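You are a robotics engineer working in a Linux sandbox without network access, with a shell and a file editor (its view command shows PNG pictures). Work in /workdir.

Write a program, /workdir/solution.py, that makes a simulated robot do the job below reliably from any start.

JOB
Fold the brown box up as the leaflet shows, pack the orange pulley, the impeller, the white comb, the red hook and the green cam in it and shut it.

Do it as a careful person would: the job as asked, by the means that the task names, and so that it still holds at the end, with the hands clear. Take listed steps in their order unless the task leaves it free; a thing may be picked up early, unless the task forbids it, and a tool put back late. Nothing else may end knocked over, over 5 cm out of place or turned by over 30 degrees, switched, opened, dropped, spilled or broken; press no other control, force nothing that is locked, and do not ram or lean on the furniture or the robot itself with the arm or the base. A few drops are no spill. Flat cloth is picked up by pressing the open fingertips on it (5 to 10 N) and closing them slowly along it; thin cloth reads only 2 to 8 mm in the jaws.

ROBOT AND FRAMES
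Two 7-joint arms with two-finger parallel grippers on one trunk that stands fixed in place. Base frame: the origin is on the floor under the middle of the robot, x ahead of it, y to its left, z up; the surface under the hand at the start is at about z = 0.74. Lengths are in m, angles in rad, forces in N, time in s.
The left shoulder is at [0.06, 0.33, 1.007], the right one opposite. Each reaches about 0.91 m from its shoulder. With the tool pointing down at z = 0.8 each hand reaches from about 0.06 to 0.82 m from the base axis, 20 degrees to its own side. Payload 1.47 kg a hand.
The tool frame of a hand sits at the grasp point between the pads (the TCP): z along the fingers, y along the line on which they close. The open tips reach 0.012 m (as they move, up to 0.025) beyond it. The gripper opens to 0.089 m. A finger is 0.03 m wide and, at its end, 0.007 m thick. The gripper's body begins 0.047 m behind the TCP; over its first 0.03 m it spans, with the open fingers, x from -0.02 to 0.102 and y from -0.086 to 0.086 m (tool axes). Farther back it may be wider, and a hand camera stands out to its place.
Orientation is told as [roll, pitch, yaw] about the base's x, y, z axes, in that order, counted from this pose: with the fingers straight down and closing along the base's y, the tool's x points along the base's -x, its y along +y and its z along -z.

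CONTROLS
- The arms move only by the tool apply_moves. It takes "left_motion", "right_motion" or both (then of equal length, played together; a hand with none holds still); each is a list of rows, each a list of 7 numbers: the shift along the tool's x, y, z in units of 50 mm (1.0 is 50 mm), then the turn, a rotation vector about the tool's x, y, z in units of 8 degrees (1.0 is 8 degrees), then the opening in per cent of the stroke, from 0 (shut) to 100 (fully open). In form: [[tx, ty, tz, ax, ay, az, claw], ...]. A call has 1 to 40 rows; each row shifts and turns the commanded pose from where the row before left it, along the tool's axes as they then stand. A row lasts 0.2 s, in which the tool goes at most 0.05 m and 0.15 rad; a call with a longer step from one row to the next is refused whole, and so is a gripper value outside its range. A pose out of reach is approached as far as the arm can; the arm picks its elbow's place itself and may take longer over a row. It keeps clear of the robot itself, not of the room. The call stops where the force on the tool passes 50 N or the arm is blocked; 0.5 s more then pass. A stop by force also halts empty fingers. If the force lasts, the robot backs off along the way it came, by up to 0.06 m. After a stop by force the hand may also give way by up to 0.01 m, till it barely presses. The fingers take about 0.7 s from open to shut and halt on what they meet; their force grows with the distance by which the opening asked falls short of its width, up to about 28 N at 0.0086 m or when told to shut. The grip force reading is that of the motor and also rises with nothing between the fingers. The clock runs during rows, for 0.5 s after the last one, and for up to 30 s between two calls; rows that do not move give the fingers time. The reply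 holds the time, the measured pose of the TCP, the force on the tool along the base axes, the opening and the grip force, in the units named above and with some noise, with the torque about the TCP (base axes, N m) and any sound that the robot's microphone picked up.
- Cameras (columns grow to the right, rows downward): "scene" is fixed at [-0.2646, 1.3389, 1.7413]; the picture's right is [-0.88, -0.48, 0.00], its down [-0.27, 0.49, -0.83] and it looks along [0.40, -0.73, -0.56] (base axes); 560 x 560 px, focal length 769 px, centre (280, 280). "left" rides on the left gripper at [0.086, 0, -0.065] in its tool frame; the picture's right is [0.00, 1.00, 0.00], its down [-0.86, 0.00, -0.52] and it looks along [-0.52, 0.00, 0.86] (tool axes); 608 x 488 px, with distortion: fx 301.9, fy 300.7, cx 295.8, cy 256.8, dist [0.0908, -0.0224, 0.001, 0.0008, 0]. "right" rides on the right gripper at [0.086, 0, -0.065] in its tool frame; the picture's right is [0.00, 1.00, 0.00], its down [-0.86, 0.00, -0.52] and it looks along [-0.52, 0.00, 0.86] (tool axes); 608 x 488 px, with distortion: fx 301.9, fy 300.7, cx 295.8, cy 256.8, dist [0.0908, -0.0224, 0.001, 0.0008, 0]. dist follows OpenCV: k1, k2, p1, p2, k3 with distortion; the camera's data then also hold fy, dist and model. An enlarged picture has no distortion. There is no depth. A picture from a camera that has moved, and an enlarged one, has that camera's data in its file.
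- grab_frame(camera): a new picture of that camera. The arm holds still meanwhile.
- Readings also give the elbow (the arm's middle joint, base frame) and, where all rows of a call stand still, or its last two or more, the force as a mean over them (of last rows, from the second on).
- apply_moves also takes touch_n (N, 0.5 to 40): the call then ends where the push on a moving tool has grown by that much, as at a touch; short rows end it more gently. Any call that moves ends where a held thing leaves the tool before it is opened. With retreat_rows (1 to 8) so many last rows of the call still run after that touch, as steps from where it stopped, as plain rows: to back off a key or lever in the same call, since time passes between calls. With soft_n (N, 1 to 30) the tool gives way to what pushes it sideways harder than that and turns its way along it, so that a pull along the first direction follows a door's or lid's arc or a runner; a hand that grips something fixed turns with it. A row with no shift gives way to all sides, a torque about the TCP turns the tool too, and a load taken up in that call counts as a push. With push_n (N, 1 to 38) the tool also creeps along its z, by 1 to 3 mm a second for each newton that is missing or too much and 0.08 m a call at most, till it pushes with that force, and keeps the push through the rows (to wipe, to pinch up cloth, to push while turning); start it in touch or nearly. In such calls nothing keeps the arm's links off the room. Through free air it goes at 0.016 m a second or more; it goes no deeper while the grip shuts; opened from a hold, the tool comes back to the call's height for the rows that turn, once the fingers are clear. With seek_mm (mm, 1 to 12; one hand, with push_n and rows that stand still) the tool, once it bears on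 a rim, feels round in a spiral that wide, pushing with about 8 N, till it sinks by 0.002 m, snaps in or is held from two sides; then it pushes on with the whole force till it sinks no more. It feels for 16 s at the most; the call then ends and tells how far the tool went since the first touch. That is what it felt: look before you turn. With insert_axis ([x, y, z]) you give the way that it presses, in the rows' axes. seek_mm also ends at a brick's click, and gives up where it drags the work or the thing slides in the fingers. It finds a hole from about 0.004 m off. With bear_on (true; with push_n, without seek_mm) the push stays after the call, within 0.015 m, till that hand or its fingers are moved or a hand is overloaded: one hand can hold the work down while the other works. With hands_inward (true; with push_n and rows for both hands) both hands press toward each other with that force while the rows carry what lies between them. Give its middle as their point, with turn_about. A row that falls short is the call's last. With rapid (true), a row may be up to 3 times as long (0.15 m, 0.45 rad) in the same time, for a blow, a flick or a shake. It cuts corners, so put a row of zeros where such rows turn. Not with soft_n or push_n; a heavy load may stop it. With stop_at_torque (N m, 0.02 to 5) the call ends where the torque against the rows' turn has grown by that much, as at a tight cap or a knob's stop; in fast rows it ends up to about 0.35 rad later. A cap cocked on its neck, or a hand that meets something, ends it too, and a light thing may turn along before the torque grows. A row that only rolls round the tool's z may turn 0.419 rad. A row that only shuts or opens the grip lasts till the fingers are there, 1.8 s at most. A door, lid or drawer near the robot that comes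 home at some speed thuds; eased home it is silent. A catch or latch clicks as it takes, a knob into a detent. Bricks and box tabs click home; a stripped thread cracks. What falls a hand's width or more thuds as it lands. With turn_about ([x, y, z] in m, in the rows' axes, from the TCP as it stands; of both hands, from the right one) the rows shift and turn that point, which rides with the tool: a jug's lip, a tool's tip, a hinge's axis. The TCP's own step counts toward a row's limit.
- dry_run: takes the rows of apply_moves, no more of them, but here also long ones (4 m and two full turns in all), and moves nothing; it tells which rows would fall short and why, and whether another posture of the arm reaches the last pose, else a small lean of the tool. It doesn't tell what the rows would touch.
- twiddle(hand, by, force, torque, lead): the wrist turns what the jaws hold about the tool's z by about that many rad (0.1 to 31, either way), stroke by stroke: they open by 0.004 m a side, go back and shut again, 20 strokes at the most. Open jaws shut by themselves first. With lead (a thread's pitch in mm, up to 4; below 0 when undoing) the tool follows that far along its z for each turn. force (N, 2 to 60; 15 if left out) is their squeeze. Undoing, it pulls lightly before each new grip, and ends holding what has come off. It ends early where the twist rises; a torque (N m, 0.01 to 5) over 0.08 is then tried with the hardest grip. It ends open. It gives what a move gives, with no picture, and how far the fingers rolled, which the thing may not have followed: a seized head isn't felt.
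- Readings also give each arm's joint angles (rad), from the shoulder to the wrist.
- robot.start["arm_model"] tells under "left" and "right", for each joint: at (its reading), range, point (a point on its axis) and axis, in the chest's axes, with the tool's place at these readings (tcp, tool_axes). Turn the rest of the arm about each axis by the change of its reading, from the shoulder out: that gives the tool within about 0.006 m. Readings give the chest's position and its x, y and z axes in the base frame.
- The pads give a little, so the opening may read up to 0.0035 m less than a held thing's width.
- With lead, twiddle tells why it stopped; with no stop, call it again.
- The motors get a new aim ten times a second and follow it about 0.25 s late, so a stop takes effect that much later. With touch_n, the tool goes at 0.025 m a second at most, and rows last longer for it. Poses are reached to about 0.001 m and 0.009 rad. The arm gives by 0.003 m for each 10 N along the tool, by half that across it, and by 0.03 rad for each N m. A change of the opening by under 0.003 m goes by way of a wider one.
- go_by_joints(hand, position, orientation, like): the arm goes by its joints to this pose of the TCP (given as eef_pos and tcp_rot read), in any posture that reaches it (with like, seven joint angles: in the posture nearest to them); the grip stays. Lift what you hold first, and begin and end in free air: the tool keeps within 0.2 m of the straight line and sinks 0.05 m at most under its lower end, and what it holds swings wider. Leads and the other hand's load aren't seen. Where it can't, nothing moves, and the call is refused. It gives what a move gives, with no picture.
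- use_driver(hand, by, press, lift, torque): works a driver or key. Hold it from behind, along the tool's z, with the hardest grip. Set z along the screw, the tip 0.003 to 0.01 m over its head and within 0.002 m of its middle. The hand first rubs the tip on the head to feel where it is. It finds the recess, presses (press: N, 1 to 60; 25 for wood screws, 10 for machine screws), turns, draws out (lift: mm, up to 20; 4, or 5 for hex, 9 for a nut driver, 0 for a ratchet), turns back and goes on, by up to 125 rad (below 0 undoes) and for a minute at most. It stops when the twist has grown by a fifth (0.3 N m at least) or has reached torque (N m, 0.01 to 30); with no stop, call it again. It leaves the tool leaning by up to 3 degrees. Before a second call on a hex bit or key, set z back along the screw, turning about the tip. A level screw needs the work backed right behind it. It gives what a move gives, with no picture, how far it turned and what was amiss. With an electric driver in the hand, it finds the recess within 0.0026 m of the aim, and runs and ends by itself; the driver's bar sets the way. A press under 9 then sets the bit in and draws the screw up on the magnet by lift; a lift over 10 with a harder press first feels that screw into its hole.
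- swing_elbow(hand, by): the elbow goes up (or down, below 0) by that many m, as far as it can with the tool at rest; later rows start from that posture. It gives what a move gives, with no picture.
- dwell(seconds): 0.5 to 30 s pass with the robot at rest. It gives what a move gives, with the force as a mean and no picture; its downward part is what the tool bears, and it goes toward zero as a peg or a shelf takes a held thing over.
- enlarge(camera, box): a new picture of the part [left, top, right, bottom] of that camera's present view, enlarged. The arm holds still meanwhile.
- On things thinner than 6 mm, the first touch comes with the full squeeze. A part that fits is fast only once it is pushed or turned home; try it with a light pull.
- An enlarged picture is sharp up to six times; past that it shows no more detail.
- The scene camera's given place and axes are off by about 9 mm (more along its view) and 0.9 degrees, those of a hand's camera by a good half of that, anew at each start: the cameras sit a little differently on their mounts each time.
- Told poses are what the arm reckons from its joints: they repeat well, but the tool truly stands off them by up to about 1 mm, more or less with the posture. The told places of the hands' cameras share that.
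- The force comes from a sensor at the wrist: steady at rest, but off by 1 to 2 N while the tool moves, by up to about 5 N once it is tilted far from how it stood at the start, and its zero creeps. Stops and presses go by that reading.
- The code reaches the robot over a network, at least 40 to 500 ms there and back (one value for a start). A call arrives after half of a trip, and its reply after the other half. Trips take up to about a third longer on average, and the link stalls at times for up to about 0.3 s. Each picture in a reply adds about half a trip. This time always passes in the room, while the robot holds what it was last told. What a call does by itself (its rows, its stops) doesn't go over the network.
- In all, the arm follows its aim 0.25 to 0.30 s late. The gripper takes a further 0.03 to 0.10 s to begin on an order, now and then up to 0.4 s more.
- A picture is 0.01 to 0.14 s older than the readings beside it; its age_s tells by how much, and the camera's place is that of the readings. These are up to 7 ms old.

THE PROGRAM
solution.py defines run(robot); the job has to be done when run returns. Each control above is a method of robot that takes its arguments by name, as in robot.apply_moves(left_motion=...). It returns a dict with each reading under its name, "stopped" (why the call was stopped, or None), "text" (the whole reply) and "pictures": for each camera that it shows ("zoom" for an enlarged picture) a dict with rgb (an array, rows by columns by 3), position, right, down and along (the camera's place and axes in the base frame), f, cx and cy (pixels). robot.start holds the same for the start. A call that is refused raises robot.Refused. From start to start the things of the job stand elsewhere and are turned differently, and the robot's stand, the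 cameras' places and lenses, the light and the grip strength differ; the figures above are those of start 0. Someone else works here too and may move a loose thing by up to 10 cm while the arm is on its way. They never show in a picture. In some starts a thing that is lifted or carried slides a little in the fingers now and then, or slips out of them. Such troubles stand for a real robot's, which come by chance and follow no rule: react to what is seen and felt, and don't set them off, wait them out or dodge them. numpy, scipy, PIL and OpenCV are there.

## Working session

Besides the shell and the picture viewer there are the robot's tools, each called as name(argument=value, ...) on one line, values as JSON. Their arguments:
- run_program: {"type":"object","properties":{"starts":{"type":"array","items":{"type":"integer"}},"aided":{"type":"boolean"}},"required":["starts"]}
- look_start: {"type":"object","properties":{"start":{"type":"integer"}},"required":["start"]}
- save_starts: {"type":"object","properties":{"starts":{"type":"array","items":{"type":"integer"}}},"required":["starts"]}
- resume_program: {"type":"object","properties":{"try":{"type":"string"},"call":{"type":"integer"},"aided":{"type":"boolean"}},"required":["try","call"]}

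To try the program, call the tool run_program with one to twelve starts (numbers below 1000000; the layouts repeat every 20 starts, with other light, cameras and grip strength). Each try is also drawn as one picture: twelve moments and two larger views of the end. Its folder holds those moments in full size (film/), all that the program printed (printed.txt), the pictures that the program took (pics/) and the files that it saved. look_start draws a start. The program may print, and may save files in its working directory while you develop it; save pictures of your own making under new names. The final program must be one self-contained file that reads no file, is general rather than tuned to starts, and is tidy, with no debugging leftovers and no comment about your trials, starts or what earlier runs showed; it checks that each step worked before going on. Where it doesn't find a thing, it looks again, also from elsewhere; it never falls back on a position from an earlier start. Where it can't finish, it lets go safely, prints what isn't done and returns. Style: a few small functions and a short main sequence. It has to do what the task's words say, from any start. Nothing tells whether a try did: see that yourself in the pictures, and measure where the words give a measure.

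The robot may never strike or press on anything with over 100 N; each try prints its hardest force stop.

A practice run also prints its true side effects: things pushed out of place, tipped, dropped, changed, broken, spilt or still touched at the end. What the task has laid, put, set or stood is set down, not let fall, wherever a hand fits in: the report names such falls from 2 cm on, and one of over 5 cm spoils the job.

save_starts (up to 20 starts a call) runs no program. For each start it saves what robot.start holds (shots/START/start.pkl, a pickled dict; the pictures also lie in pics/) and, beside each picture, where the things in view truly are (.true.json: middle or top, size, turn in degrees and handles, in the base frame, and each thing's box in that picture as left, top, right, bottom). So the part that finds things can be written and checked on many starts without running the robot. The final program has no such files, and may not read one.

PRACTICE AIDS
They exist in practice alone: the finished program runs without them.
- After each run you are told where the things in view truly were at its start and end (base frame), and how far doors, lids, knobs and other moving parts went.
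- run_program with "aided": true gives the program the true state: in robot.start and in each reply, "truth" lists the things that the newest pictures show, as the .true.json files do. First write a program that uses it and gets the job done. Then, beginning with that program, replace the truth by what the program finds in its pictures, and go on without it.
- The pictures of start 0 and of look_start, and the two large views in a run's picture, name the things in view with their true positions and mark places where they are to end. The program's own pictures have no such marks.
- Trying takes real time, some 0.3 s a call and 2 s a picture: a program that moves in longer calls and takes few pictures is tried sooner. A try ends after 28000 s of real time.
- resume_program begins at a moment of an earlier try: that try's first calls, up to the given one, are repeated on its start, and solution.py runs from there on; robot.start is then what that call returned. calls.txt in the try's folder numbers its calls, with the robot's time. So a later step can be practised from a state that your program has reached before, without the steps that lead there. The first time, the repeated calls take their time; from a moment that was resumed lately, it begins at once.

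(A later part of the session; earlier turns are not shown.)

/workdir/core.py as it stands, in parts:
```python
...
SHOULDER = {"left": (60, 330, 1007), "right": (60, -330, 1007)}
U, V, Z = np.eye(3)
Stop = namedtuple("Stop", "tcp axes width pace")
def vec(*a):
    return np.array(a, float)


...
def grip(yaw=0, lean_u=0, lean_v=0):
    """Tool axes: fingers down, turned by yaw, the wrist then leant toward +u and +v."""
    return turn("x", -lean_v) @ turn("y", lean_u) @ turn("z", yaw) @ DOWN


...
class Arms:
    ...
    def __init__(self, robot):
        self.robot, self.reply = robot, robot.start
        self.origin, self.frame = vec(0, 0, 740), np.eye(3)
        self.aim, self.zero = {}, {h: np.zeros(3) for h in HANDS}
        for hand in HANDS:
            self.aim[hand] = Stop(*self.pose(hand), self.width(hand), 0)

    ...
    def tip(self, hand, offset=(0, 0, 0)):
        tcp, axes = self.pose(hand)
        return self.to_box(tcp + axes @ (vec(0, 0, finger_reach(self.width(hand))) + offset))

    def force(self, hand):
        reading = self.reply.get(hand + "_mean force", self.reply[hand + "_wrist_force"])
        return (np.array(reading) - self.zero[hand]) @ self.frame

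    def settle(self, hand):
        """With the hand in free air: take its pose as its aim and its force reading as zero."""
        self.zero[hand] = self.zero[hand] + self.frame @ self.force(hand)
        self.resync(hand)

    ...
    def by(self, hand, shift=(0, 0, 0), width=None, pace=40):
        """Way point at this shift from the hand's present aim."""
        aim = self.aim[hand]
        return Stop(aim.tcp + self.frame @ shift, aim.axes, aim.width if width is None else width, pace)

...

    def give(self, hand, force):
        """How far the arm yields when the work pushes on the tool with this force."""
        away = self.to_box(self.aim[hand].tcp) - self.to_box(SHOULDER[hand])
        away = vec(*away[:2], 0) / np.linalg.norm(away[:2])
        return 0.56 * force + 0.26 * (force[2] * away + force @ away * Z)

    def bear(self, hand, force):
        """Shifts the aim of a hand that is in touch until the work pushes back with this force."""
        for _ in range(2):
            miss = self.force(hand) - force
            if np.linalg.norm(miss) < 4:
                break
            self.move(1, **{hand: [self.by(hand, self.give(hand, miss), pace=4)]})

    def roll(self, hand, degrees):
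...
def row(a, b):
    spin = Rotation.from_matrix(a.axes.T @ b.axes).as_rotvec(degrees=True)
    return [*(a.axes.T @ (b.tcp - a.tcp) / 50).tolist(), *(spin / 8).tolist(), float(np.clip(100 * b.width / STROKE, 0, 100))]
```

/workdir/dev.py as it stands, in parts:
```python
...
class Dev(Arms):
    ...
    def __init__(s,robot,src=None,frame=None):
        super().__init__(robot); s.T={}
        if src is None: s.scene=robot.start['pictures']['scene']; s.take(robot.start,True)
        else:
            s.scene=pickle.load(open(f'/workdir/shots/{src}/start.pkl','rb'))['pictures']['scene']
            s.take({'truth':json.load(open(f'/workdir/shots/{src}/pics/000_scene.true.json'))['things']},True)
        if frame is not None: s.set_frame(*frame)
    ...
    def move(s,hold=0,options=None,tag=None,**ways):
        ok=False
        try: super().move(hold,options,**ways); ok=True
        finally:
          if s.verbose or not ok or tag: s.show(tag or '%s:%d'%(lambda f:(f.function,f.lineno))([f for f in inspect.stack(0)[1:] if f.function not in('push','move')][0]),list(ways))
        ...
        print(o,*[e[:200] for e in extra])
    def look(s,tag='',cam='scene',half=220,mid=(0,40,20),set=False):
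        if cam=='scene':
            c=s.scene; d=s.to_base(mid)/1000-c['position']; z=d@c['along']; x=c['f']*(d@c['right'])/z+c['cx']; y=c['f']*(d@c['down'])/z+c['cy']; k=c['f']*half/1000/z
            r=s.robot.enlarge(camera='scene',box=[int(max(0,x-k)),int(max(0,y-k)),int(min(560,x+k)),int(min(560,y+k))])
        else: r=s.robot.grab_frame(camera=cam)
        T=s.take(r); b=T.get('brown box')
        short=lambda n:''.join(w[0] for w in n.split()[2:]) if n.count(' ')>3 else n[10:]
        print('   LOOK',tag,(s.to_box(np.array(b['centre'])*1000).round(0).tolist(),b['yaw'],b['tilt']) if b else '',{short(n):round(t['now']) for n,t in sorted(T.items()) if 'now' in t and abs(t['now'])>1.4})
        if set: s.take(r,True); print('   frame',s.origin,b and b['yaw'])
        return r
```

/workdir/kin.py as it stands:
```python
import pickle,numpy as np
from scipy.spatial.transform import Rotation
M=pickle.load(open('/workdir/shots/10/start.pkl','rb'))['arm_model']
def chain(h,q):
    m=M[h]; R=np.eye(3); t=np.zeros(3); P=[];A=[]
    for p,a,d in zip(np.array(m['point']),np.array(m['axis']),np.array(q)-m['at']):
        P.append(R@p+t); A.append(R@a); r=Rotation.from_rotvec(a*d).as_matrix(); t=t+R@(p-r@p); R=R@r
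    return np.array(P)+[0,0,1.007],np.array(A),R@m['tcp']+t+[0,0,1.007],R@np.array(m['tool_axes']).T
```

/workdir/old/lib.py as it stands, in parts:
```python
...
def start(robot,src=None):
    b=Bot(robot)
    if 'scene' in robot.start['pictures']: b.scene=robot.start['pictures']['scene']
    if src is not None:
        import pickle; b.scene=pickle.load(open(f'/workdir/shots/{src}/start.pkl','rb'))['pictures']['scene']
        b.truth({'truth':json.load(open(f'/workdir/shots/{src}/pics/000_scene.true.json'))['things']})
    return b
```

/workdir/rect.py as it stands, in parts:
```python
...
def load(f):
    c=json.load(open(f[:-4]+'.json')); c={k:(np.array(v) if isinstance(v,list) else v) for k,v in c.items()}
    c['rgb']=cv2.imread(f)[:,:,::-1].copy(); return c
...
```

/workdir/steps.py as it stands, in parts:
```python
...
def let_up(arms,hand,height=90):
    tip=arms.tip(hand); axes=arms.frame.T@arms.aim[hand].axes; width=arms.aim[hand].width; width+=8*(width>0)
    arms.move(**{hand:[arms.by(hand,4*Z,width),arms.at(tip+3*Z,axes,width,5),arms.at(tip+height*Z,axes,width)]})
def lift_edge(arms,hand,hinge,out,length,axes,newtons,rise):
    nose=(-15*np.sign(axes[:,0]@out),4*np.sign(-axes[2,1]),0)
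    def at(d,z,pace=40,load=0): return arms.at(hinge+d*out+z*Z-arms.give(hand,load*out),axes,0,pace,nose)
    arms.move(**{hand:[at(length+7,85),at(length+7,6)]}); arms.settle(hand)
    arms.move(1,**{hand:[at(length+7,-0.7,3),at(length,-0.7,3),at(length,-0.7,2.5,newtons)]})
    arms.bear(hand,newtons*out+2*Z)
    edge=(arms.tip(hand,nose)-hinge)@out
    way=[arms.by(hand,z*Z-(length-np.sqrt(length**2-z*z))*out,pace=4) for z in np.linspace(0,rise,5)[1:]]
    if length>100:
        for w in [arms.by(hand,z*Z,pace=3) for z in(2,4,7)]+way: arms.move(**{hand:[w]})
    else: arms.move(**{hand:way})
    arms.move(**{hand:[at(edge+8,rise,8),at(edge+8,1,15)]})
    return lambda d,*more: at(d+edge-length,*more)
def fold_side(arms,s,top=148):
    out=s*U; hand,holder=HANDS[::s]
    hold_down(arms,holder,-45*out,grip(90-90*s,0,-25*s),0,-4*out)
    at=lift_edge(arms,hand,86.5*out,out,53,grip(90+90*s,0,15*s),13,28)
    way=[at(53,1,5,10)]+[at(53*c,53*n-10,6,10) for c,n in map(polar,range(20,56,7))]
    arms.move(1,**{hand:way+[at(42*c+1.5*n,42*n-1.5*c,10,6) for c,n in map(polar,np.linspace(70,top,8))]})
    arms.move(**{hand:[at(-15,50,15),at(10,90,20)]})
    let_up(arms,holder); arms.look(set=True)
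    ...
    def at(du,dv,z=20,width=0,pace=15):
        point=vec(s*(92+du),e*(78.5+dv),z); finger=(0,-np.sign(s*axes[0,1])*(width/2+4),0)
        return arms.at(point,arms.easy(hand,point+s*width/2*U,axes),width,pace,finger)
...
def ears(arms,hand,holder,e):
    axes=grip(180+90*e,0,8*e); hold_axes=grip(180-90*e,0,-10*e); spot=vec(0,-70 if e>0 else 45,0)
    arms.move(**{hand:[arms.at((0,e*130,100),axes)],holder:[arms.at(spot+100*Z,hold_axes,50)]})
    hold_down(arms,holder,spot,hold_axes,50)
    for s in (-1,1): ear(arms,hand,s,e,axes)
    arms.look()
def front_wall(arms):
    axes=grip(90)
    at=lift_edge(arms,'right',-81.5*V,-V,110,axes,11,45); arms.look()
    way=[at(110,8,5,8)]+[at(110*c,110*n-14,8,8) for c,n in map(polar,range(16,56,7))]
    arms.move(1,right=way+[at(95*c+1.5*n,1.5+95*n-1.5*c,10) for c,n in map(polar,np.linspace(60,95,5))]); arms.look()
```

View /workdir/start0/pics/000_scene.png

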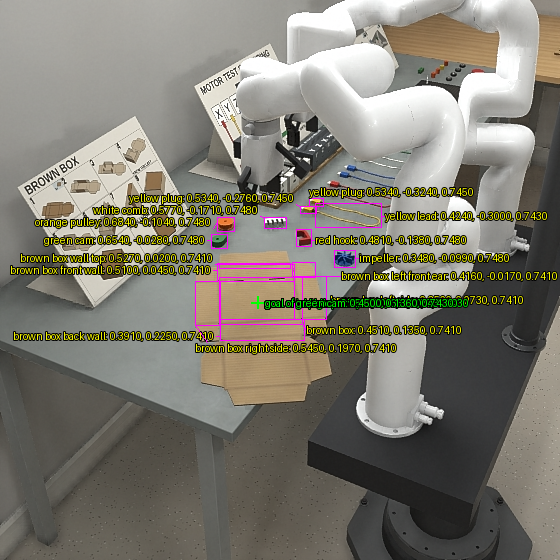

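```bash
cd /workdir && cat runs/024_start10/printed.txt | head -40; ls runs pics; cat runs/020_start10/calls.txt | head -70; cat mont.py top.py | head -60
```

```text
4.0 [-0.5 45.3 10. ] [ 0. -0.  0.] [1.894, -0.152, -0.126, 2.88, -0.049, 0.415, -1.325] [0.0642, 0.321, 1.3052]
5.0 [-0.2 45.1 10. ] [0. 0. 0.] [1.894, -0.15, -0.126, 2.88, -0.049, 0.414, -1.325] [0.0639, 0.3209, 1.3039]
5.9 [-0.2 45.  10. ] [0. 0. 0.] [1.894, -0.15, -0.126, 2.88, -0.049, 0.415, -1.325] [0.0639, 0.3209, 1.3039]
6.8 [ 0.  45.   7.3] [-0. -0.  0.] [1.894, -0.136, -0.126, 2.88, -0.045, 0.401, -1.326] [0.063, 0.3168, 1.3039]
8.8 [-0.2 44.9  4.1] [-0.  0. -0.] [2.784, -0.236, -1.129, 2.859, -0.518, 0.44, -0.995] [0.12, 0.3019, 1.2968]
9.7 [-0.2 45.   3.9] [-0.  0.  0.] [2.784, -0.234, -1.129, 2.859, -0.518, 0.44, -0.995] [0.12, 0.3019, 1.2968]
10.6 [-0.2 44.9  4. ] [-0.  0. -0.] [2.784, -0.234, -1.129, 2.859, -0.518, 0.44, -0.995] [0.12, 0.3019, 1.2968]
11.5 [-0.2 44.9  4. ] [-0.  0.  0.] [2.784, -0.234, -1.129, 2.859, -0.518, 0.44, -0.995] [0.12, 0.3019, 1.2968]
12.5 [-0.2 44.9  4. ] [0. 0. 0.] [2.784, -0.234, -1.129, 2.859, -0.518, 0.44, -0.995] [0.12, 0.3019, 1.2968]
14.0 [-0.6 44.6 18.3] [ 0. -0.  0.] [2.709, -0.318, -1.056, 2.85, -0.572, 0.525, -0.955] [0.14, 0.3173, 1.2929]
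15.9 [-0.3 44.7  5.4] [-0.  0. -0.] [2.77, -0.239, -1.114, 2.857, -0.517, 0.447, -0.997] [0.1208, 0.303, 1.2969]
17.5 [-0.5 44.4 18.7] [ 0.  0. -0.] [2.702, -0.316, -1.047, 2.85, -0.565, 0.525, -0.96] [0.139, 0.3169, 1.2941]
19.4 [ 0.1 44.8  5. ] [ 0. -0. -0.] [2.763, -0.234, -1.107, 2.859, -0.508, 0.443, -1.002] [0.1189, 0.3032, 1.2969]
20.9 [-0.2 44.9 18.3] [ 0.  0. -0.] [2.693, -0.312, -1.04, 2.852, -0.56, 0.524, -0.963] [0.138, 0.3169, 1.294]
22.9 [-0.1 44.6  5.5] [-0.  0. -0.] [2.754, -0.234, -1.096, 2.859, -0.503, 0.443, -1.007] [0.1191, 0.303, 1.298]
24.0 [ 0.4 44.6 77.8] [ 0. -0.  0.] [2.573, -0.579, -0.864, 2.801, -0.595, 0.836, -0.915] [0.1931, 0.3668, 1.271]
25.1 [-0.6 44.9 18.6] [-0.  0.  0.] [2.712, -0.321, -1.059, 2.848, -0.574, 0.534, -0.951] [0.1409, 0.317, 1.293]
27.1 [ 0.2 45.2  5. ] [-0. -0. -0.] [2.773, -0.239, -1.119, 2.859, -0.522, 0.445, -0.995] [0.121, 0.303, 1.2971]
pics:
a.png
b.png
ov0.png
ov1.png

runs:
002_start6
003_start12
004_start2
005_start2
006_start2
007_start10
008_start2
009_start2
010_start2
011_start2
012_start2
013_start2
014_start2
015_start10
015_start14
016_start10
017_start10
018_start10
019_start10
020_start10
021_start10
022_start10
023_start10
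024_start10
1 3.1 s apply_moves
2 5.4 s apply_moves
3 7.3 s apply_moves
4 9.7 s apply_moves
5 10.8 s apply_moves
6 13.1 s apply_moves
7 15.8 s apply_moves
8 17.0 s apply_moves
9 19.3 s apply_moves
10 22.1 s apply_moves
11 27.8 s apply_moves
12 29.7 s apply_moves
13 31.9 s apply_moves
14 32.0 s enlarge
15 33.8 s apply_moves
16 36.2 s apply_moves
17 37.3 s apply_moves
18 39.0 s apply_moves
19 42.0 s apply_moves
20 44.3 s apply_moves
21 46.2 s apply_moves
22 52.0 s apply_moves
23 53.9 s apply_moves
24 56.2 s apply_moves
25 56.4 s enlarge
26 58.2 s apply_moves
27 59.8 s apply_moves
28 62.9 s apply_moves
29 64.2 s apply_moves
30 65.5 s apply_moves
31 68.4 s apply_moves
32 70.9 s apply_moves
import sys,glob
from PIL import Image, ImageDraw
import os
# usage: mont.py out cols size files...
out,cols,size=sys.argv[1],int(sys.argv[2]),int(sys.argv[3]); fs=sys.argv[4:]
ims=[Image.open(f).convert('RGB') for f in fs]
ims=[im.resize((size,int(size*im.height/im.width)),Image.LANCZOS) for im in ims]
h=max(i.height for i in ims); rows=-(-len(ims)//cols)
W=Image.new('RGB',(cols*size,rows*h))
for i,im in enumerate(ims):
    ImageDraw.Draw(im).text((3,3),os.path.basename(fs[i]),fill=(255,255,0)); W.paste(im,((i%cols)*size,(i//cols)*h))
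W.save(out)
import pickle,json,numpy as np,cv2
from rect import project
s=0.0025; xs=np.arange(0.9,0.05,-s); ys=np.arange(0.62,-0.38,-s)
P=np.stack(np.broadcast_arrays(xs[:,None],ys[None,:],0.742),-1)
tiles=[]
for k in range(20):
    c=pickle.load(open(f'shots/{k}/start.pkl','rb'))['pictures']['scene']; m=project(c,P).astype(np.float32)
    im=cv2.remap(c['rgb'],m[...,0]-.5,m[...,1]-.5,cv2.INTER_LINEAR)
    for x in np.arange(0.1,0.9,0.1):
        for y in np.arange(-0.3,0.61,0.1): cv2.circle(im,(int((0.62-y)/s),int((0.9-x)/s)),3 if abs(y)<1e-6 and abs(x-0.4)<1e-6 else 1,(255,255,0),-1)
    cv2.putText(im,str(k),(5,20),0,0.7,(0,255,0),2); tiles.append(im)
cv2.imwrite('pics/a.png',np.vstack([np.hstack(tiles[i:i+5]) for i in range(0,20,5)])[:,:,::-1])
```

```bash
cd /workdir && python3 -c "
from kin import *
np.set_printoptions(precision=3,suppress=True)
for k,v in M['left'].items(): print(k,np.array(v) if k!='note' else v)
P,A,t,R=chain('left',[1.894, -0.136, -0.126, 2.88, -0.045, 0.401, -1.326]); print(P,A,t)
"
cat > solution.py <<'E'
import sys; sys.path.insert(0,'/workdir')
from dev import *
from steps import *
def dry(a,h,stops):
    rows=[row(p,q) for p,q in zip([a.aim[h]]+stops,stops)]
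    try: r=a.robot.dry_run(**{h+'_motion':rows}); return r['text']
    except Exception as e: return 'EXC '+str(e)
def run(robot):
    a=Dev(robot); a.verbose=False; h='left'; ax=grip(); p=vec(0,45,0)
    print(dry(a,h,[a.at(p+70*Z,ax),a.at(p+10*Z,ax),a.at(p+5*Z,ax),a.at(p,ax),a.at(p-10*Z,ax),a.at(p-30*Z,ax)]))
    for q in [(0,0,0),(0,-45,0),(60,45,0),(-60,45,0),(100,0,0),(200,0,0)]:
        p=vec(*q); print(q,dry(a,h,[a.at(p+70*Z,ax),a.at(p+10*Z,ax),a.at(p+5*Z,ax),a.at(p,ax),a.at(p-10*Z,ax),a.at(p-30*Z,ax)]))
    p=vec(0,45,0)
    a.move(left=[a.at(p+70*Z,ax),a.at(p+10*Z,ax)])
    for z in (7,4,2,0,-2):
        try: a.move(left=[a.at(p+z*Z,ax)])
        except Snag: pass
        print(z,a.tip(h),[l for l in a.reply['text'].split('\n') if not l.startswith(('left_','right_','chest'))])
E
```

```text
at [ 1.628 -0.468 -1.203  2.079 -0.457  1.273 -2.531]
range [[-3.054  3.054]
 [-2.025  2.059]
 [-3.054  3.054]
 [-0.052  3.159]
 [-3.054  3.054]
 [-1.658  3.107]
 [-3.054  3.054]]
point [[0.06  0.33  0.   ]
 [0.06  0.33  0.   ]
 [0.068 0.462 0.261]
 [0.116 0.442 0.27 ]
 [0.42  0.272 0.236]
 [0.42  0.272 0.236]
 [0.483 0.228 0.139]]
axis [[ 0.     0.    -1.   ]
 [ 0.998 -0.058  0.   ]
 [-0.026 -0.451 -0.892]
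 [ 0.407  0.81  -0.421]
 [-0.785  0.546  0.292]
 [ 0.572  0.821  0.001]
 [-0.002  0.     1.   ]]
slides [False False False False False False False]
tcp [ 0.483  0.228 -0.01 ]
tool_axes [[-1.    -0.003 -0.002]
 [-0.003  1.    -0.   ]
 [ 0.002 -0.    -1.   ]]
[[ 0.06   0.33   1.007]
 [ 0.06   0.33   1.007]
 [ 0.073  0.368  1.297]
 [ 0.062  0.317  1.304]
 [ 0.018  0.118  1.018]
 [ 0.018  0.118  1.018]
 [-0.     0.044  0.921]] [[ 0.     0.    -1.   ]
 [ 0.948 -0.318  0.   ]
 [-0.043 -0.129 -0.991]
 [ 0.98  -0.197 -0.017]
 [ 0.092  0.376  0.922]
 [ 0.971 -0.238  0.   ]
 [-0.001 -0.004  1.   ]] [-0.     0.045  0.771]
```

run_program(starts=[10], aided=true)

```text
start 10: the program ran to its end; ended at 8 s after 13 calls; force stops 0; side effects: order box is still touched; picture: runs/025_start10/film.png
truly, at the start (base frame, m): brown box middle [0.4, 0.18, 0.741], turned 1.0 degrees; orange pulley middle [0.331, -0.085, 0.748], turned 23.0 degrees; brown box inside top [0.4, 0.182, 0.743], turned 1.0 degrees; impeller middle [0.444, -0.093, 0.748], turned 101.0 degrees; white comb middle [0.584, 0.038, 0.748], turned -97.0 degrees; red hook middle [0.455, -0.177, 0.748], turned 105.0 degrees; green cam middle [0.368, -0.194, 0.748], turned -44.0 degrees; brown box right side middle [0.513, 0.182, 0.741], turned to -0.0 degrees (shut 90.0, open 0.0); brown box right back ear middle [0.511, 0.29, 0.741], turned to 0.0 degrees (shut 90.0, open 0.0); brown box back wall middle [0.398, 0.288, 0.741], turned to -0.0 degrees (shut 90.0, open 0.0); yellow plug middle [0.434, -0.276, 0.745], turned -90.0 degrees; brown box right front ear middle [0.516, 0.075, 0.741], turned to -0.0 degrees (shut 90.0, open 0.0); brown box right lid wing middle [0.498, 0.397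, 0.741], turned to 0.0 degrees (shut 90.0, open 0.0); brown box front wall middle [0.403, 0.072, 0.741], turned to -0.0 degrees (shut 90.0, open 0.0); yellow plug middle [0.434, -0.324, 0.745], turned -90.0 degrees; brown box lid middle [0.396, 0.391, 0.741], turned to 0.0 degrees (shut 90.0, open 0.0)
truly, at the end (base frame, m): brown box middle [0.4, 0.18, 0.741], turned 1.0 degrees; orange pulley middle [0.331, -0.085, 0.748], turned 23.0 degrees; brown box inside top [0.4, 0.182, 0.743], turned 1.0 degrees; impeller middle [0.444, -0.093, 0.748], turned 101.0 degrees; white comb middle [0.584, 0.038, 0.748], turned -97.0 degrees; red hook middle [0.455, -0.177, 0.748], turned 105.0 degrees; green cam middle [0.368, -0.194, 0.748], turned -44.0 degrees; brown box back wall middle [0.398, 0.288, 0.741], turned to 0.1 degrees (shut 90.0, open 0.0); brown box left side middle [0.287, 0.177, 0.741], turned to 0.0 degrees (shut 90.0, open 0.0); brown box right side middle [0.514, 0.182, 0.741], turned to 0.0 degrees (shut 90.0, open 0.0); brown box left back ear middle [0.285, 0.285, 0.741], turned to 0.1 degrees (shut 90.0, open 0.0); brown box right back ear middle [0.511, 0.29, 0.741], turned to 0.1 degrees (shut 90.0, open 0.0); brown box front wall middle [0.403, 0.072, 0.742], turned to -0.0 degrees (shut 90.0, open 0.0); brown box lid middle [0.396, 0.391, 0.741], turned to -0.0 degrees (shut 90.0, open 0.0); brown box wall top middle [0.403, 0.042, 0.742], turned to -0.0 degrees (shut 90.0, open 0.0); brown box left front ear middle [0.29, 0.07, 0.742], turned to -0.0 degrees (shut 90.0, open 0.0)
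truly, parts that move: brown box right side turns from 90 (shut) to 0 (open) degrees: -0 at the start, -0 to -0 on the way, 0 at the end; brown box right back ear turns from 90 (shut) to 0 (open) degrees: 0 at the start, 0 to 0.1 on the way, 0.1 at the end; brown box back wall turns from 90 (shut) to 0 (open) degrees: -0 at the start, -0 to 0.1 on the way, 0.1 at the end; brown box right front ear turns from 90 (shut) to 0 (open) degrees: -0 at the start, -0 to -0 on the way, -0 at the end; brown box right lid wing turns from 90 (shut) to 0 (open) degrees: 0 at the start, 0 to 0 on the way, 0 at the end; brown box front wall turns from 90 (shut) to 0 (open) degrees: -0 at the start, -0 to -0 on the way, -0 at the end; brown box lid turns from 90 (shut) to 0 (open) degrees: 0 at the start, 0 to 0 on the way, -0 at the end; brown box left side turns from 90 (shut) to 0 (open) degrees: -0 at the start, -0 to -0 on the way, 0 at the end
every row is in reach
(0, 0, 0) every row is in reach
(0, -45, 0) every row is in reach
(60, 45, 0) every row is in reach
(-60, 45, 0) every row is in reach
(100, 0, 0) every row is in reach
(200, 0, 0) every row is in reach
7 [-0.172 44.662  6.981] ['t: 4.2', "left joints allow a turn about the tool's z of: [1.047, -5.76]"]
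4 [-0.075 44.46   3.781] ['t: 5.1', "left joints allow a turn about the tool's z of: [1.047, -5.76]"]
2 [-0.015 45.007  2.981] ['t: 6.1', "left joints allow a turn about the tool's z of: [1.047, -5.76]"]
0 [ 0.084 44.905  2.881] ['t: 7.0', "left joints allow a turn about the tool's z of: [1.047, -5.76]"]
-2 [ 0.134 44.852  2.681] ['t: 7.9', "left joints allow a turn about the tool's z of: [1.047, -5.76]"]
```

```bash
cd /workdir && for r in 021 022 023; do echo == $r; cut -c1-260 runs/${r}_start10/printed.txt | tail -32; done
```

```text
== 021
[64.0] ears:40 L(-0.7 129.2 100.4) e(-1 -1 0) F(-0 0 0) R(0.0 -70.6 99.5) e(0 -0 -1) F(-0 -0 0) w50.5
[65.4] hold_down:4 R(0.1 -70.5 11.9) e(0 -0 -0) F(-0 0 0) w50.0
[68.2] hold_down:5 R(-0.8 -69.6 5.3) e(3 5 16) F(-2 0 25) w52.1
[74.0] ear:35 L(-93.5 42.8 25.3) e(0 -1 1) F(-0 1 0) w75.9
[75.7] ear:36 L(-82.9 42.5 21.4) e(2 -1 1) F(3 -1 -2) w10.8
[78.0] ear:37 L(-85.4 43.3 91.2) e(-1 -0 1) F(-0 0 0) w50.0
[84.0] ear:35 L(94.4 42.4 21.7) e(0 -1 2) F(-0 0 -0) w76.4
[85.7] ear:36 L(84.2 42.0 20.8) e(-1 -1 1) F(-2 -0 -1) w10.5
[87.4] ear:37 L(85.0 42.9 91.9) e(-0 -1 2) F(-0 -0 0) w49.7
   LOOK  ([0.0, 0.0, 3.0], 1.0, 1) {'left side': 63, 'rbe': 91, 'right side': 65}
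[89.6] let_up:9 R(-1.0 -67.6 12.8) e(0 0 0) F(-0 -0 2) w49.7 stopped in row 7 (right hand): the held thing left the tool; the commanded pose is now the measured one
Traceback (most recent call last):
  File "solution.py", line 7, in run
    let_up(a,'right')
    ~~~~~~^^^^^^^^^^^
  File "/workdir/steps.py", line 9, in let_up
    arms.move(**{hand:[arms.at(tip+3*Z,axes,width,5),arms.at(tip+height*Z,axes,width)]})
    ~~~~~~~~~^^^^^^^^^^^^^^^^^^^^^^^^^^^^^^^^^^^^^^^^^^^^^^^^^^^^^^^^^^^^^^^^^^^^^^^^^^^
  File "/workdir/dev.py", line 19, in move
    try: super().move(hold,options,**ways); ok=True
         ~~~~~~~~~~~~^^^^^^^^^^^^^^^^^^^^^
  File "/workdir/core.py", line 111, in move
    raise Snag("a move was cut short")
core.Snag: a move was cut short
== 022
[68.4] hold_down:5 R(-0.2 -69.9 5.6) e(4 5 16) F(-2 0 24) w52.1
[74.2] ear:35 L(-93.6 42.3 25.0) e(0 -1 1) F(0 0 0) w75.6
[75.7] ear:36 L(-83.2 42.7 21.3) e(1 -1 1) F(-0 -0 -1) w11.1
[78.6] ear:37 L(-67.3 43.4 91.2) e(1 -0 1) F(-0 0 -0) w76.4
[84.6] ear:35 L(93.9 42.2 21.6) e(-0 -1 1) F(-1 0 0) w76.7
[86.1] ear:36 L(83.7 42.5 21.6) e(-0 -1 2) F(0 0 2) w10.0
[89.1] ear:37 L(68.3 42.8 91.7) e(0 -1 2) F(-0 -0 0) w76.4
   LOOK  ([0.0, 0.0, 2.0], 1.0, 0) {'left side': 72, 'rbe': 88, 'right side': 72}
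[91.7] let_up:9 R(-1.0 -70.6 95.5) e(-1 -1 -0) F(-0 -1 -0) w58.1
[93.0] ears:40 R(-0.5 -129.8 100.5) e(-0 0 1) F(-0 -1 -0) L(-0.0 44.5 101.0) e(-0 -1 1) F(-0 0 -0) w50.0
[94.4] hold_down:4 L(0.4 43.9 13.1) e(0 -1 1) F(0 -0 -0) w50.0
[96.6] hold_down:5 L(3.5 45.7 5.5) e(0 0 0) F(1 -0 5) w50.8 stopped in row 8 (left hand): the force on the tool passed its limit at 56 N (the readings are from after the stop); the commanded pose is now the measured one
Traceback (most recent call last):
  File "solution.py", line 8, in run
    ears(a,'right','left',-1)
    ~~~~^^^^^^^^^^^^^^^^^^^^^
  File "/workdir/steps.py", line 41, in ears
    hold_down(arms,holder,spot,hold_axes,50)
    ~~~~~~~~~^^^^^^^^^^^^^^^^^^^^^^^^^^^^^^^
  File "/workdir/steps.py", line 5, in hold_down
    arms.move(1,**{hand:[arms.at(point+3*Z,axes,width,4),arms.at(point+3*Z-arms.give(hand,force),axes,width,4)]})
    ~~~~~~~~~^^^^^^^^^^^^^^^^^^^^^^^^^^^^^^^^^^^^^^^^^^^^^^^^^^^^^^^^^^^^^^^^^^^^^^^^^^^^^^^^^^^^^^^^^^^^^^^^^^^^
  File "/workdir/dev.py", line 19, in move
    try: super().move(hold,options,**ways); ok=True
         ~~~~~~~~~~~~^^^^^^^^^^^^^^^^^^^^^
  File "/workdir/core.py", line 111, in move
    raise Snag("a move was cut short")
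core.Snag: a move was cut short
== 023
[5.3] run:12 L(4.2 44.1 3.0) e(0 0 0) F(-11 4 28) stopped in row 3 (left hand): the force on the tool passed its limit at 50 N (the readings are from after the stop); the commanded pose is now the measured one
```

```bash
cd /workdir
python3 - <<'E'
s=open('core.py').read()
a=s.index('    def give(self'); b=s.index('    def bear(self')
s=s[:a]+'''    def give(self, hand, force):
        """How far the arm, as it now stands, yields when the work pushes on the tool with this force."""
        model = self.model[hand]
        rotation, shift, joints = np.eye(3), np.zeros(3), []
        bends = np.array(self.reply[hand + "_joint angles"]) - model["at"]
        for point, axis, bend in zip(np.array(model["point"]), np.array(model["axis"]), bends):
            joints.append((rotation @ point + shift, rotation @ axis))
            spin = Rotation.from_rotvec(axis * bend).as_matrix()
            rotation, shift = rotation @ spin, shift + rotation @ (point - spin @ point)
        tcp = rotation @ model["tcp"] + shift
        levers = np.array([np.cross(axis, tcp - point) for point, axis in joints]) @ self.frame
        return 0.2 * force + (JOINT_GIVE * (levers @ force)) @ levers

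'''+s[b:]
s=s.replace('''U, V, Z = np.eye(3)''','''JOINT_GIVE = np.array([0.6, 1.1, 1.6, 0.7, 0, 0.65, 0])
U, V, Z = np.eye(3)''')
s=s.replace('''        self.robot, self.reply = robot, robot.start
''','''        self.robot, self.reply, self.model = robot, robot.start, robot.start.get("arm_model")
''')
open('core.py','w').write(s)
s=open('dev.py').read()
s=s.replace("super().__init__(robot); s.T={}","super().__init__(robot); s.T={}\n        if s.model is None: s.model=pickle.load(open(f'/workdir/shots/{src}/start.pkl','rb'))['arm_model']")
open('dev.py','w').write(s)
E
cat > solution.py <<'E'
import sys; sys.path.insert(0,'/workdir')
from dev import *
from steps import *
def run(robot):
    a=Dev(robot,10,(399,181,1))
    ears(a,'left','right',1)
    let_up(a,'right')
    ears(a,'right','left',-1)
    a.move(right=[a.at((0,-215,100),grip(90))])
    front_wall(a)
E
python3 - <<'E'
import numpy as np,sys
sys.path.insert(0,'/workdir')
from kin import *
c=np.array([0.6,1.1,1.6,0.7,0,0.65,0])
P,A,t,R=chain('left',[0.471, -0.089, 0.04, 2.077, 0.003, 1.154, -2.63]); J=np.cross(A,t-P); print((J.T*c)@J+0.2*np.eye(3))
E
```

```text
[[ 0.38727152  0.13876626  0.09979332]
 [ 0.13876626  0.55634499 -0.05470284]
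 [ 0.09979332 -0.05470284  0.54667123]]
```

resume_program(try="runs/020_start10", call=28, aided=true)

```text
start 10: the program ran to its end; ended at 145 s after 37 calls; force stops 0; side effects: order box is still touched; picture: runs/026_start10/film.png
truly, at the start (base frame, m): brown box middle [0.4, 0.18, 0.741], turned 1.0 degrees; orange pulley middle [0.331, -0.085, 0.748], turned 23.0 degrees; brown box inside top [0.4, 0.182, 0.743], turned 1.0 degrees; impeller middle [0.444, -0.093, 0.748], turned 101.0 degrees; white comb middle [0.584, 0.038, 0.748], turned -97.0 degrees; red hook middle [0.455, -0.177, 0.748], turned 105.0 degrees; green cam middle [0.368, -0.194, 0.748], turned -44.0 degrees; brown box right side middle [0.513, 0.182, 0.741], turned to -0.0 degrees (shut 90.0, open 0.0); brown box right back ear middle [0.511, 0.29, 0.741], turned to 0.0 degrees (shut 90.0, open 0.0); brown box back wall middle [0.398, 0.288, 0.741], turned to -0.0 degrees (shut 90.0, open 0.0); yellow plug middle [0.434, -0.276, 0.745], turned -90.0 degrees; brown box right front ear middle [0.516, 0.075, 0.741], turned to -0.0 degrees (shut 90.0, open 0.0); brown box right lid wing middle [0.498, 0.397, 0.741], turned to 0.0 degrees (shut 90.0, open 0.0); brown box front wall middle [0.403, 0.072, 0.741], turned to -0.0 degrees (shut 90.0, open 0.0); yellow plug middle [0.434, -0.324, 0.745], turned -90.0 degrees; brown box lid middle [0.396, 0.391, 0.741], turned to 0.0 degrees (shut 90.0, open 0.0)
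truly, at the end (base frame, m): brown box middle [0.399, 0.182, 0.741], turned 1.0 degrees; orange pulley middle [0.331, -0.085, 0.748], turned 23.0 degrees; brown box inside top [0.399, 0.184, 0.743], turned 1.0 degrees; impeller middle [0.444, -0.093, 0.748], turned 101.0 degrees; white comb middle [0.584, 0.038, 0.748], turned -97.0 degrees; red hook middle [0.455, -0.177, 0.748], turned 105.0 degrees; green cam middle [0.368, -0.194, 0.748], turned -44.0 degrees; brown box back wall middle [0.397, 0.29, 0.742], turned to 0.3 degrees (shut 90.0, open 0.0); brown box left back ear middle [0.331, 0.259, 0.776], turned to 89.9 degrees (shut 90.0, open 0.0); brown box right back ear middle [0.465, 0.261, 0.776], turned to 90.3 degrees (shut 90.0, open 0.0); brown box left side middle [0.305, 0.18, 0.767], turned to 72.2 degrees (shut 90.0, open 0.0); brown box right side middle [0.494, 0.184, 0.767], turned to 72.2 degrees (shut 90.0, open 0.0); brown box left front ear middle [0.334, 0.103, 0.776], turned to 90.1 degrees (shut 90.0, open 0.0); brown box right front ear middle [0.467, 0.106, 0.776], turned to 93.0 degrees (shut 90.0, open 0.0); brown box front wall middle [0.401, 0.074, 0.742], turned to 0.4 degrees (shut 90.0, open 0.0); brown box wall top middle [0.402, 0.044, 0.742], turned to -0.3 degrees (shut 90.0, open 0.0)
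truly, parts that move: brown box right side turns from 90 (shut) to 0 (open) degrees: -0 at the start, -0 to 89.2 on the way, 72.2 at the end; brown box right back ear turns from 90 (shut) to 0 (open) degrees: 0 at the start, -0.6 to 172 on the way, 90.3 at the end; brown box back wall turns from 90 (shut) to 0 (open) degrees: -0 at the start, -1.5 to 0.3 on the way, 0.3 at the end; brown box right front ear turns from 90 (shut) to 0 (open) degrees: -0 at the start, -0.7 to 171.8 on the way, 93 at the end; brown box right lid wing turns from 90 (shut) to 0 (open) degrees: 0 at the start, 0 to 0 on the way, 0 at the end; brown box front wall turns from 90 (shut) to 0 (open) degrees: -0 at the start, -0 to 11.6 on the way, 0.4 at the end; brown box lid turns from 90 (shut) to 0 (open) degrees: 0 at the start, -0.2 to 0 on the way, -0.2 at the end; brown box wall top turns from 90 (shut) to 0 (open) degrees: -0 at the start, -0.3 to 13.8 on the way, -0.3 at the end
s:40 L(-0.7 129.2 100.4) e(-1 -1 0) F(-0 0 0) R(0.0 -70.6 99.5) e(0 -0 -1) F(-0 -0 0) w50.5
[65.3] hold_down:4 R(0.1 -70.8 11.2) e(0 -1 -1) F(-0 0 0) w50.0
[68.2] hold_down:5 R(-0.6 -67.7 4.7) e(4 5 15) F(-1 -0 24) w53.2
[74.0] ear:35 L(-93.2 42.8 24.8) e(1 -1 1) F(0 0 0) w75.6
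[75.5] ear:36 L(-82.4 42.5 21.5) e(1 -1 1) F(2 -0 -2) w10.0
[78.5] ear:37 L(-68.6 43.2 91.2) e(-1 -0 1) F(-0 1 0) w76.4
[84.4] ear:35 L(94.2 42.1 21.5) e(0 -1 2) F(0 0 0) w75.6
[85.9] ear:36 L(84.1 41.5 20.8) e(-0 -2 1) F(-1 -1 -2) w10.8
[88.9] ear:37 L(68.6 42.9 92.0) e(0 -1 2) F(0 0 1) w75.9
   LOOK  ([0.0, 0.0, 2.0], 1.0, 0) {'left side': 72, 'rbe': 90, 'right side': 72}
[91.5] let_up:9 R(-1.0 -67.6 95.5) e(-0 -0 1) F(0 0 -0) w58.1
[93.2] ears:40 R(-1.0 -129.8 99.7) e(-1 0 -0) F(0 0 -0) L(0.8 44.8 100.8) e(1 -0 1) F(-0 0 -0) w49.7
[94.6] hold_down:4 L(0.1 43.8 13.4) e(0 -1 1) F(-0 0 -0) w49.7
[97.3] hold_down:5 L(1.9 44.1 4.8) e(5 -3 9) F(-6 -3 36) w52.9
[98.6] bear:145 L(1.1 44.4 5.0) e(6 0 6) F(-4 2 29) w52.1
[99.7] bear:145 L(0.7 44.4 5.2) e(6 -1 6) F(-1 1 24) w51.3
[105.3] ear:35 R(-95.0 -43.2 21.0) e(-1 0 1) F(0 -0 0) w76.4
[106.8] ear:36 R(-84.6 -43.3 19.5) e(-1 0 -0) F(0 -0 -3) w11.1
[109.8] ear:37 R(-68.9 -43.9 90.7) e(-1 -0 1) F(-0 0 -0) w75.6
[116.5] ear:35 R(93.2 -43.4 20.0) e(-1 0 0) F(-1 0 0) w75.6
[118.8] ear:36 R(83.2 -42.4 21.0) e(-1 1 1) F(1 -1 -1) w10.5
[121.8] ear:37 R(66.6 -42.8 90.9) e(-1 1 1) F(-0 0 -0) w76.4
   LOOK  ([0.0, 0.0, 1.0], 1.0, 0) {'lbe': 90, 'lfe': 90, 'left side': 72, 'rbe': 90, 'rfe': 93, 'right side': 72}
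[123.9] run:9 R(-1.1 -214.3 100.4) e(-1 1 0) F(-0 0 0)
[125.2] lift_edge:13 R(-1.1 -212.9 6.3) e(-1 1 0) F(-0 -0 0)
[128.0] lift_edge:14 R(0.3 -207.4 0.4) e(2 -7 0) F(-0 -12 5)
[128.9] lift_edge:19 R(-0.6 -206.7 0.8) e(1 -7 -1) F(2 -10 0)
[129.8] lift_edge:19 R(-0.6 -206.7 2.6) e(1 -7 -2) F(1 -10 -0)
[130.8] lift_edge:19 R(-0.7 -206.3 5.7) e(1 -6 -2) F(1 -10 0)
[131.9] lift_edge:19 R(-0.7 -205.7 9.8) e(1 -6 -2) F(1 -10 0)
[133.2] lift_edge:19 R(-0.7 -203.2 21.8) e(1 -6 -1) F(1 -10 1)
[134.6] lift_edge:19 R(-0.5 -199.3 33.5) e(1 -5 -1) F(0 -9 2)
[136.1] lift_edge:19 R(-0.6 -194.1 45.0) e(1 -4 -0) F(0 -7 2)
[138.2] lift_edge:21 R(-0.3 -213.7 0.7) e(-0 2 -0) F(0 0 0)
   LOOK  ([0.0, 1.0, 1.0], 1.0, 0) {'lbe': 90, 'left side': 72, 'rbe': 90, 'rfe': 93, 'right side': 72}
[144.6] front_wall:48 R(-0.4 -89.5 95.8) e(-0 1 -0) F(-0 0 0)
   LOOK  ([0.0, 1.0, 1.0], 1.0, 0) {'lbe': 90, 'lfe': 90, 'left side': 72, 'rbe': 90, 'rfe': 93, 'right side': 72}
```

```bash
cd /workdir && tail -22 runs/026_start10/calls.txt
python3 - <<'E'
s=open('steps.py').read()
a=s.index('def lift_edge'); b=s.index('def fold_side')
s=s[:a]+'''def lift_edge(arms,hand,hinge,out,length,axes,newtons,rise):
    nose=(-15*np.sign(axes[:,0]@out),4*np.sign(-axes[2,1]),0)
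    def at(d,z,pace=40,load=0): return arms.at(hinge+d*out+z*Z-arms.give(hand,load*out),axes,0,pace,nose)
    arms.move(**{hand:[at(length+7,85),at(length+7,6)]}); arms.settle(hand)
    arms.move(1,**{hand:[at(length+7,-0.7,3),at(length,-0.7,3),at(length,-0.7,2.5,newtons)]})
    arms.bear(hand,newtons*out+2*Z)
    edge=(arms.tip(hand,nose)-hinge)@out
    arms.move(**{hand:[arms.by(hand,z*Z-(length-np.sqrt(length**2-z*z))*out,pace=4) for z in np.linspace(0,rise,5)[1:]]})
    return lambda d,*more: at(d+edge-length,*more)
'''+s[b:]
s=s.replace("    way=[at(53,1,5,10)]+","    way=[at(61,28,8),at(61,1,15),at(53,1,5,10)]+")
open('steps.py','w').write(s)
s=open('dev.py').read()
s=s.replace("    def look(s,","    def peek(s,tag='',cams=('left',)):\n        for c in cams: s.look(tag,c)\n    def look(s,")
s=s.replace("short=lambda n:''.join(w[0] for w in n.split()[2:]) if n.count(' ')>3 else n[10:]","short=lambda n:''.join(w[0] for w in n.split()[2:])")
open('dev.py','w').write(s)
E
cat > solution.py <<'E'
import sys; sys.path.insert(0,'/workdir')
from dev import *
from steps import *
def run(robot):
    a=Dev(robot,10,(399,181,1)); a.settle('right')
    a.move(right=[a.at((0,-215,100),grip(90))])
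    at=lift_edge(a,'right',-81.5*V,-V,110,grip(90),11,45); a.peek()
    for d,z in [(88,56),(76,64),(62,70),(45,74),(28,76),(10,76),(-5,76)]:
        a.move(right=[at(d,z,6,5)]); a.peek((d,z))
    a.look(half=130,mid=(0,-90,50))
E
```

```text
44 99.7 s apply_moves
45 105.3 s apply_moves
46 106.8 s apply_moves
47 109.8 s apply_moves
48 116.5 s apply_moves
49 118.8 s apply_moves
50 121.8 s apply_moves
51 121.9 s enlarge
52 123.9 s apply_moves
53 125.2 s apply_moves
54 128.0 s apply_moves
55 128.9 s apply_moves
56 129.8 s apply_moves
57 130.8 s apply_moves
58 131.9 s apply_moves
59 133.2 s apply_moves
60 134.6 s apply_moves
61 136.1 s apply_moves
62 138.2 s apply_moves
63 138.4 s enlarge
64 144.6 s apply_moves
65 144.8 s enlarge
```

resume_program(try="runs/026_start10", call=52, aided=true)

```text
start 10: the program ran to its end; ended at 145 s after 20 calls; force stops 0; side effects: order box is still touched; picture: runs/027_start10/film.png
truly, at the start (base frame, m): brown box middle [0.4, 0.18, 0.741], turned 1.0 degrees; orange pulley middle [0.331, -0.085, 0.748], turned 23.0 degrees; brown box inside top [0.4, 0.182, 0.743], turned 1.0 degrees; impeller middle [0.444, -0.093, 0.748], turned 101.0 degrees; white comb middle [0.584, 0.038, 0.748], turned -97.0 degrees; red hook middle [0.455, -0.177, 0.748], turned 105.0 degrees; green cam middle [0.368, -0.194, 0.748], turned -44.0 degrees; brown box right side middle [0.513, 0.182, 0.741], turned to -0.0 degrees (shut 90.0, open 0.0); brown box right back ear middle [0.511, 0.29, 0.741], turned to 0.0 degrees (shut 90.0, open 0.0); brown box back wall middle [0.398, 0.288, 0.741], turned to -0.0 degrees (shut 90.0, open 0.0); yellow plug middle [0.434, -0.276, 0.745], turned -90.0 degrees;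 brown box right front ear middle [0.516, 0.075, 0.741], turned to -0.0 degrees (shut 90.0, open 0.0); brown box right lid wing middle [0.498, 0.397, 0.741], turned to 0.0 degrees (shut 90.0, open 0.0); brown box front wall middle [0.403, 0.072, 0.741], turned to -0.0 degrees (shut 90.0, open 0.0); yellow plug middle [0.434, -0.324, 0.745], turned -90.0 degrees; brown box lid middle [0.396, 0.391, 0.741], turned to 0.0 degrees (shut 90.0, open 0.0)
truly, at the end (base frame, m): brown box middle [0.399, 0.182, 0.741], turned 1.0 degrees; orange pulley middle [0.331, -0.085, 0.748], turned 23.0 degrees; brown box inside top [0.399, 0.183, 0.743], turned 1.0 degrees; impeller middle [0.444, -0.093, 0.748], turned 101.0 degrees; white comb middle [0.584, 0.038, 0.748], turned -97.0 degrees; red hook middle [0.455, -0.177, 0.748], turned 105.0 degrees; green cam middle [0.368, -0.194, 0.748], turned -44.0 degrees; brown box back wall middle [0.397, 0.29, 0.742], turned to 0.2 degrees (shut 90.0, open 0.0); brown box left back ear middle [0.331, 0.259, 0.776], turned to 89.9 degrees (shut 90.0, open 0.0); brown box right back ear middle [0.464, 0.261, 0.776], turned to 90.3 degrees (shut 90.0, open 0.0); brown box left front ear middle [0.334, 0.102, 0.776], turned to 90.1 degrees (shut 90.0, open 0.0); brown box right front ear middle [0.467, 0.106, 0.776], turned to 93.0 degrees (shut 90.0, open 0.0); brown box inner wall middle [0.402, 0.024, 0.77], turned to -0.8 degrees (shut 90.0, open 0.0); brown box front wall middle [0.401, 0.073, 0.744], turned to 6.2 degrees (shut 90.0, open 0.0); brown box wall top middle [0.401, 0.045, 0.75], turned to 38.4 degrees (shut 90.0, open 0.0); brown box left side middle [0.304, 0.18, 0.767], turned to 72.2 degrees (shut 90.0, open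 0.0)
truly, parts that move: brown box right side turns from 90 (shut) to 0 (open) degrees: -0 at the start, -0 to 89.2 on the way, 72.2 at the end; brown box right back ear turns from 90 (shut) to 0 (open) degrees: 0 at the start, -0.6 to 172 on the way, 90.3 at the end; brown box back wall turns from 90 (shut) to 0 (open) degrees: -0 at the start, -1.5 to 0.2 on the way, 0.2 at the end; brown box right front ear turns from 90 (shut) to 0 (open) degrees: -0 at the start, -0.7 to 171.8 on the way, 93 at the end; brown box right lid wing turns from 90 (shut) to 0 (open) degrees: 0 at the start, 0 to 0 on the way, 0 at the end; brown box front wall turns from 90 (shut) to 0 (open) degrees: -0 at the start, -0 to 25.4 on the way, 6.2 at the end; brown box lid turns from 90 (shut) to 0 (open) degrees: 0 at the start, -0.2 to 0 on the way, -0.2 at the end; brown box wall top turns from 90 (shut) to 0 (open) degrees: -0 at the start, -0 to 77.8 on the way, 38.4 at the end
[124.8] run:6 R(0.2 -214.3 100.7) e(0 1 1) F(-0 -0 0)
[126.2] lift_edge:13 R(0.2 -213.3 6.0) e(0 0 -0) F(-0 0 0)
[128.9] lift_edge:14 R(0.6 -207.2 0.3) e(2 -7 0) F(2 -11 4)
[132.2] lift_edge:17 R(-0.8 -194.7 45.3) e(1 -4 0) F(1 -7 2)
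   LOOK  ([0.0, 1.0, 1.0], 1.0, 0) {'fw': 12, 'iw': 12, 'lbe': 90, 'lfe': 90, 'ls': 72, 'rbe': 90, 'rs': 72, 'wt': 13}
[133.8] run:9 R(-1.0 -185.6 56.2) e(-0 -3 -0) F(0 -6 2)
   LOOK (88, 56) ([0.0, 1.0, 1.0], 1.0, 0) {'fw': 13, 'iw': 15, 'lbe': 90, 'lfe': 90, 'ls': 72, 'rbe': 90, 'rs': 72, 'wt': 24}
[135.4] run:9 R(-0.9 -172.4 64.6) e(-0 -2 0) F(1 -4 2)
   LOOK (76, 64) ([0.0, 1.0, 1.0], 1.0, 0) {'fw': 13, 'iw': 15, 'lbe': 90, 'lfe': 90, 'ls': 72, 'rbe': 90, 'rs': 72, 'wt': 40}
[137.0] run:9 R(-0.7 -157.8 70.8) e(0 -1 0) F(1 -3 0)
   LOOK (62, 70) ([0.0, 1.0, 1.0], 1.0, 0) {'fw': 14, 'iw': 14, 'lbe': 90, 'lfe': 90, 'ls': 72, 'rbe': 90, 'rs': 72, 'wt': 54}
[138.6] run:9 R(-1.0 -139.5 74.7) e(-0 -0 0) F(1 -2 0)
   LOOK (45, 74) ([0.0, 1.0, 1.0], 1.0, 0) {'fw': 18, 'iw': 13, 'lbe': 90, 'lfe': 90, 'ls': 72, 'rbe': 90, 'rs': 72, 'wt': 69}
[140.2] run:9 R(-1.4 -121.7 77.4) e(-1 1 1) F(1 -3 0)
   LOOK (28, 76) ([0.0, 1.0, 1.0], 1.0, 0) {'fw': 25, 'iw': 12, 'lbe': 90, 'lfe': 90, 'ls': 72, 'rbe': 90, 'rfe': 93, 'wt': 78}
[142.6] run:9 R(-0.7 -104.3 76.7) e(0 0 0) F(0 -0 0)
   LOOK (10, 76) ([0.0, 1.0, 1.0], 1.0, 0) {'fw': 6, 'lbe': 90, 'lfe': 90, 'ls': 72, 'rbe': 90, 'rfe': 93, 'wt': 38}
[144.2] run:9 R(-1.0 -89.7 76.3) e(-0 -0 -0) F(-0 -0 0)
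   LOOK (-5, 76) ([0.0, 1.0, 1.0], 1.0, 0) {'fw': 6, 'lbe': 90, 'lfe': 90, 'ls': 72, 'rbe': 90, 'rfe': 93, 'wt': 38}
   LOOK  ([0.0, 1.0, 1.0], 1.0, 0) {'fw': 6, 'lbe': 90, 'lfe': 90, 'ls': 72, 'rbe': 90, 'rfe': 93, 'wt': 38}
```

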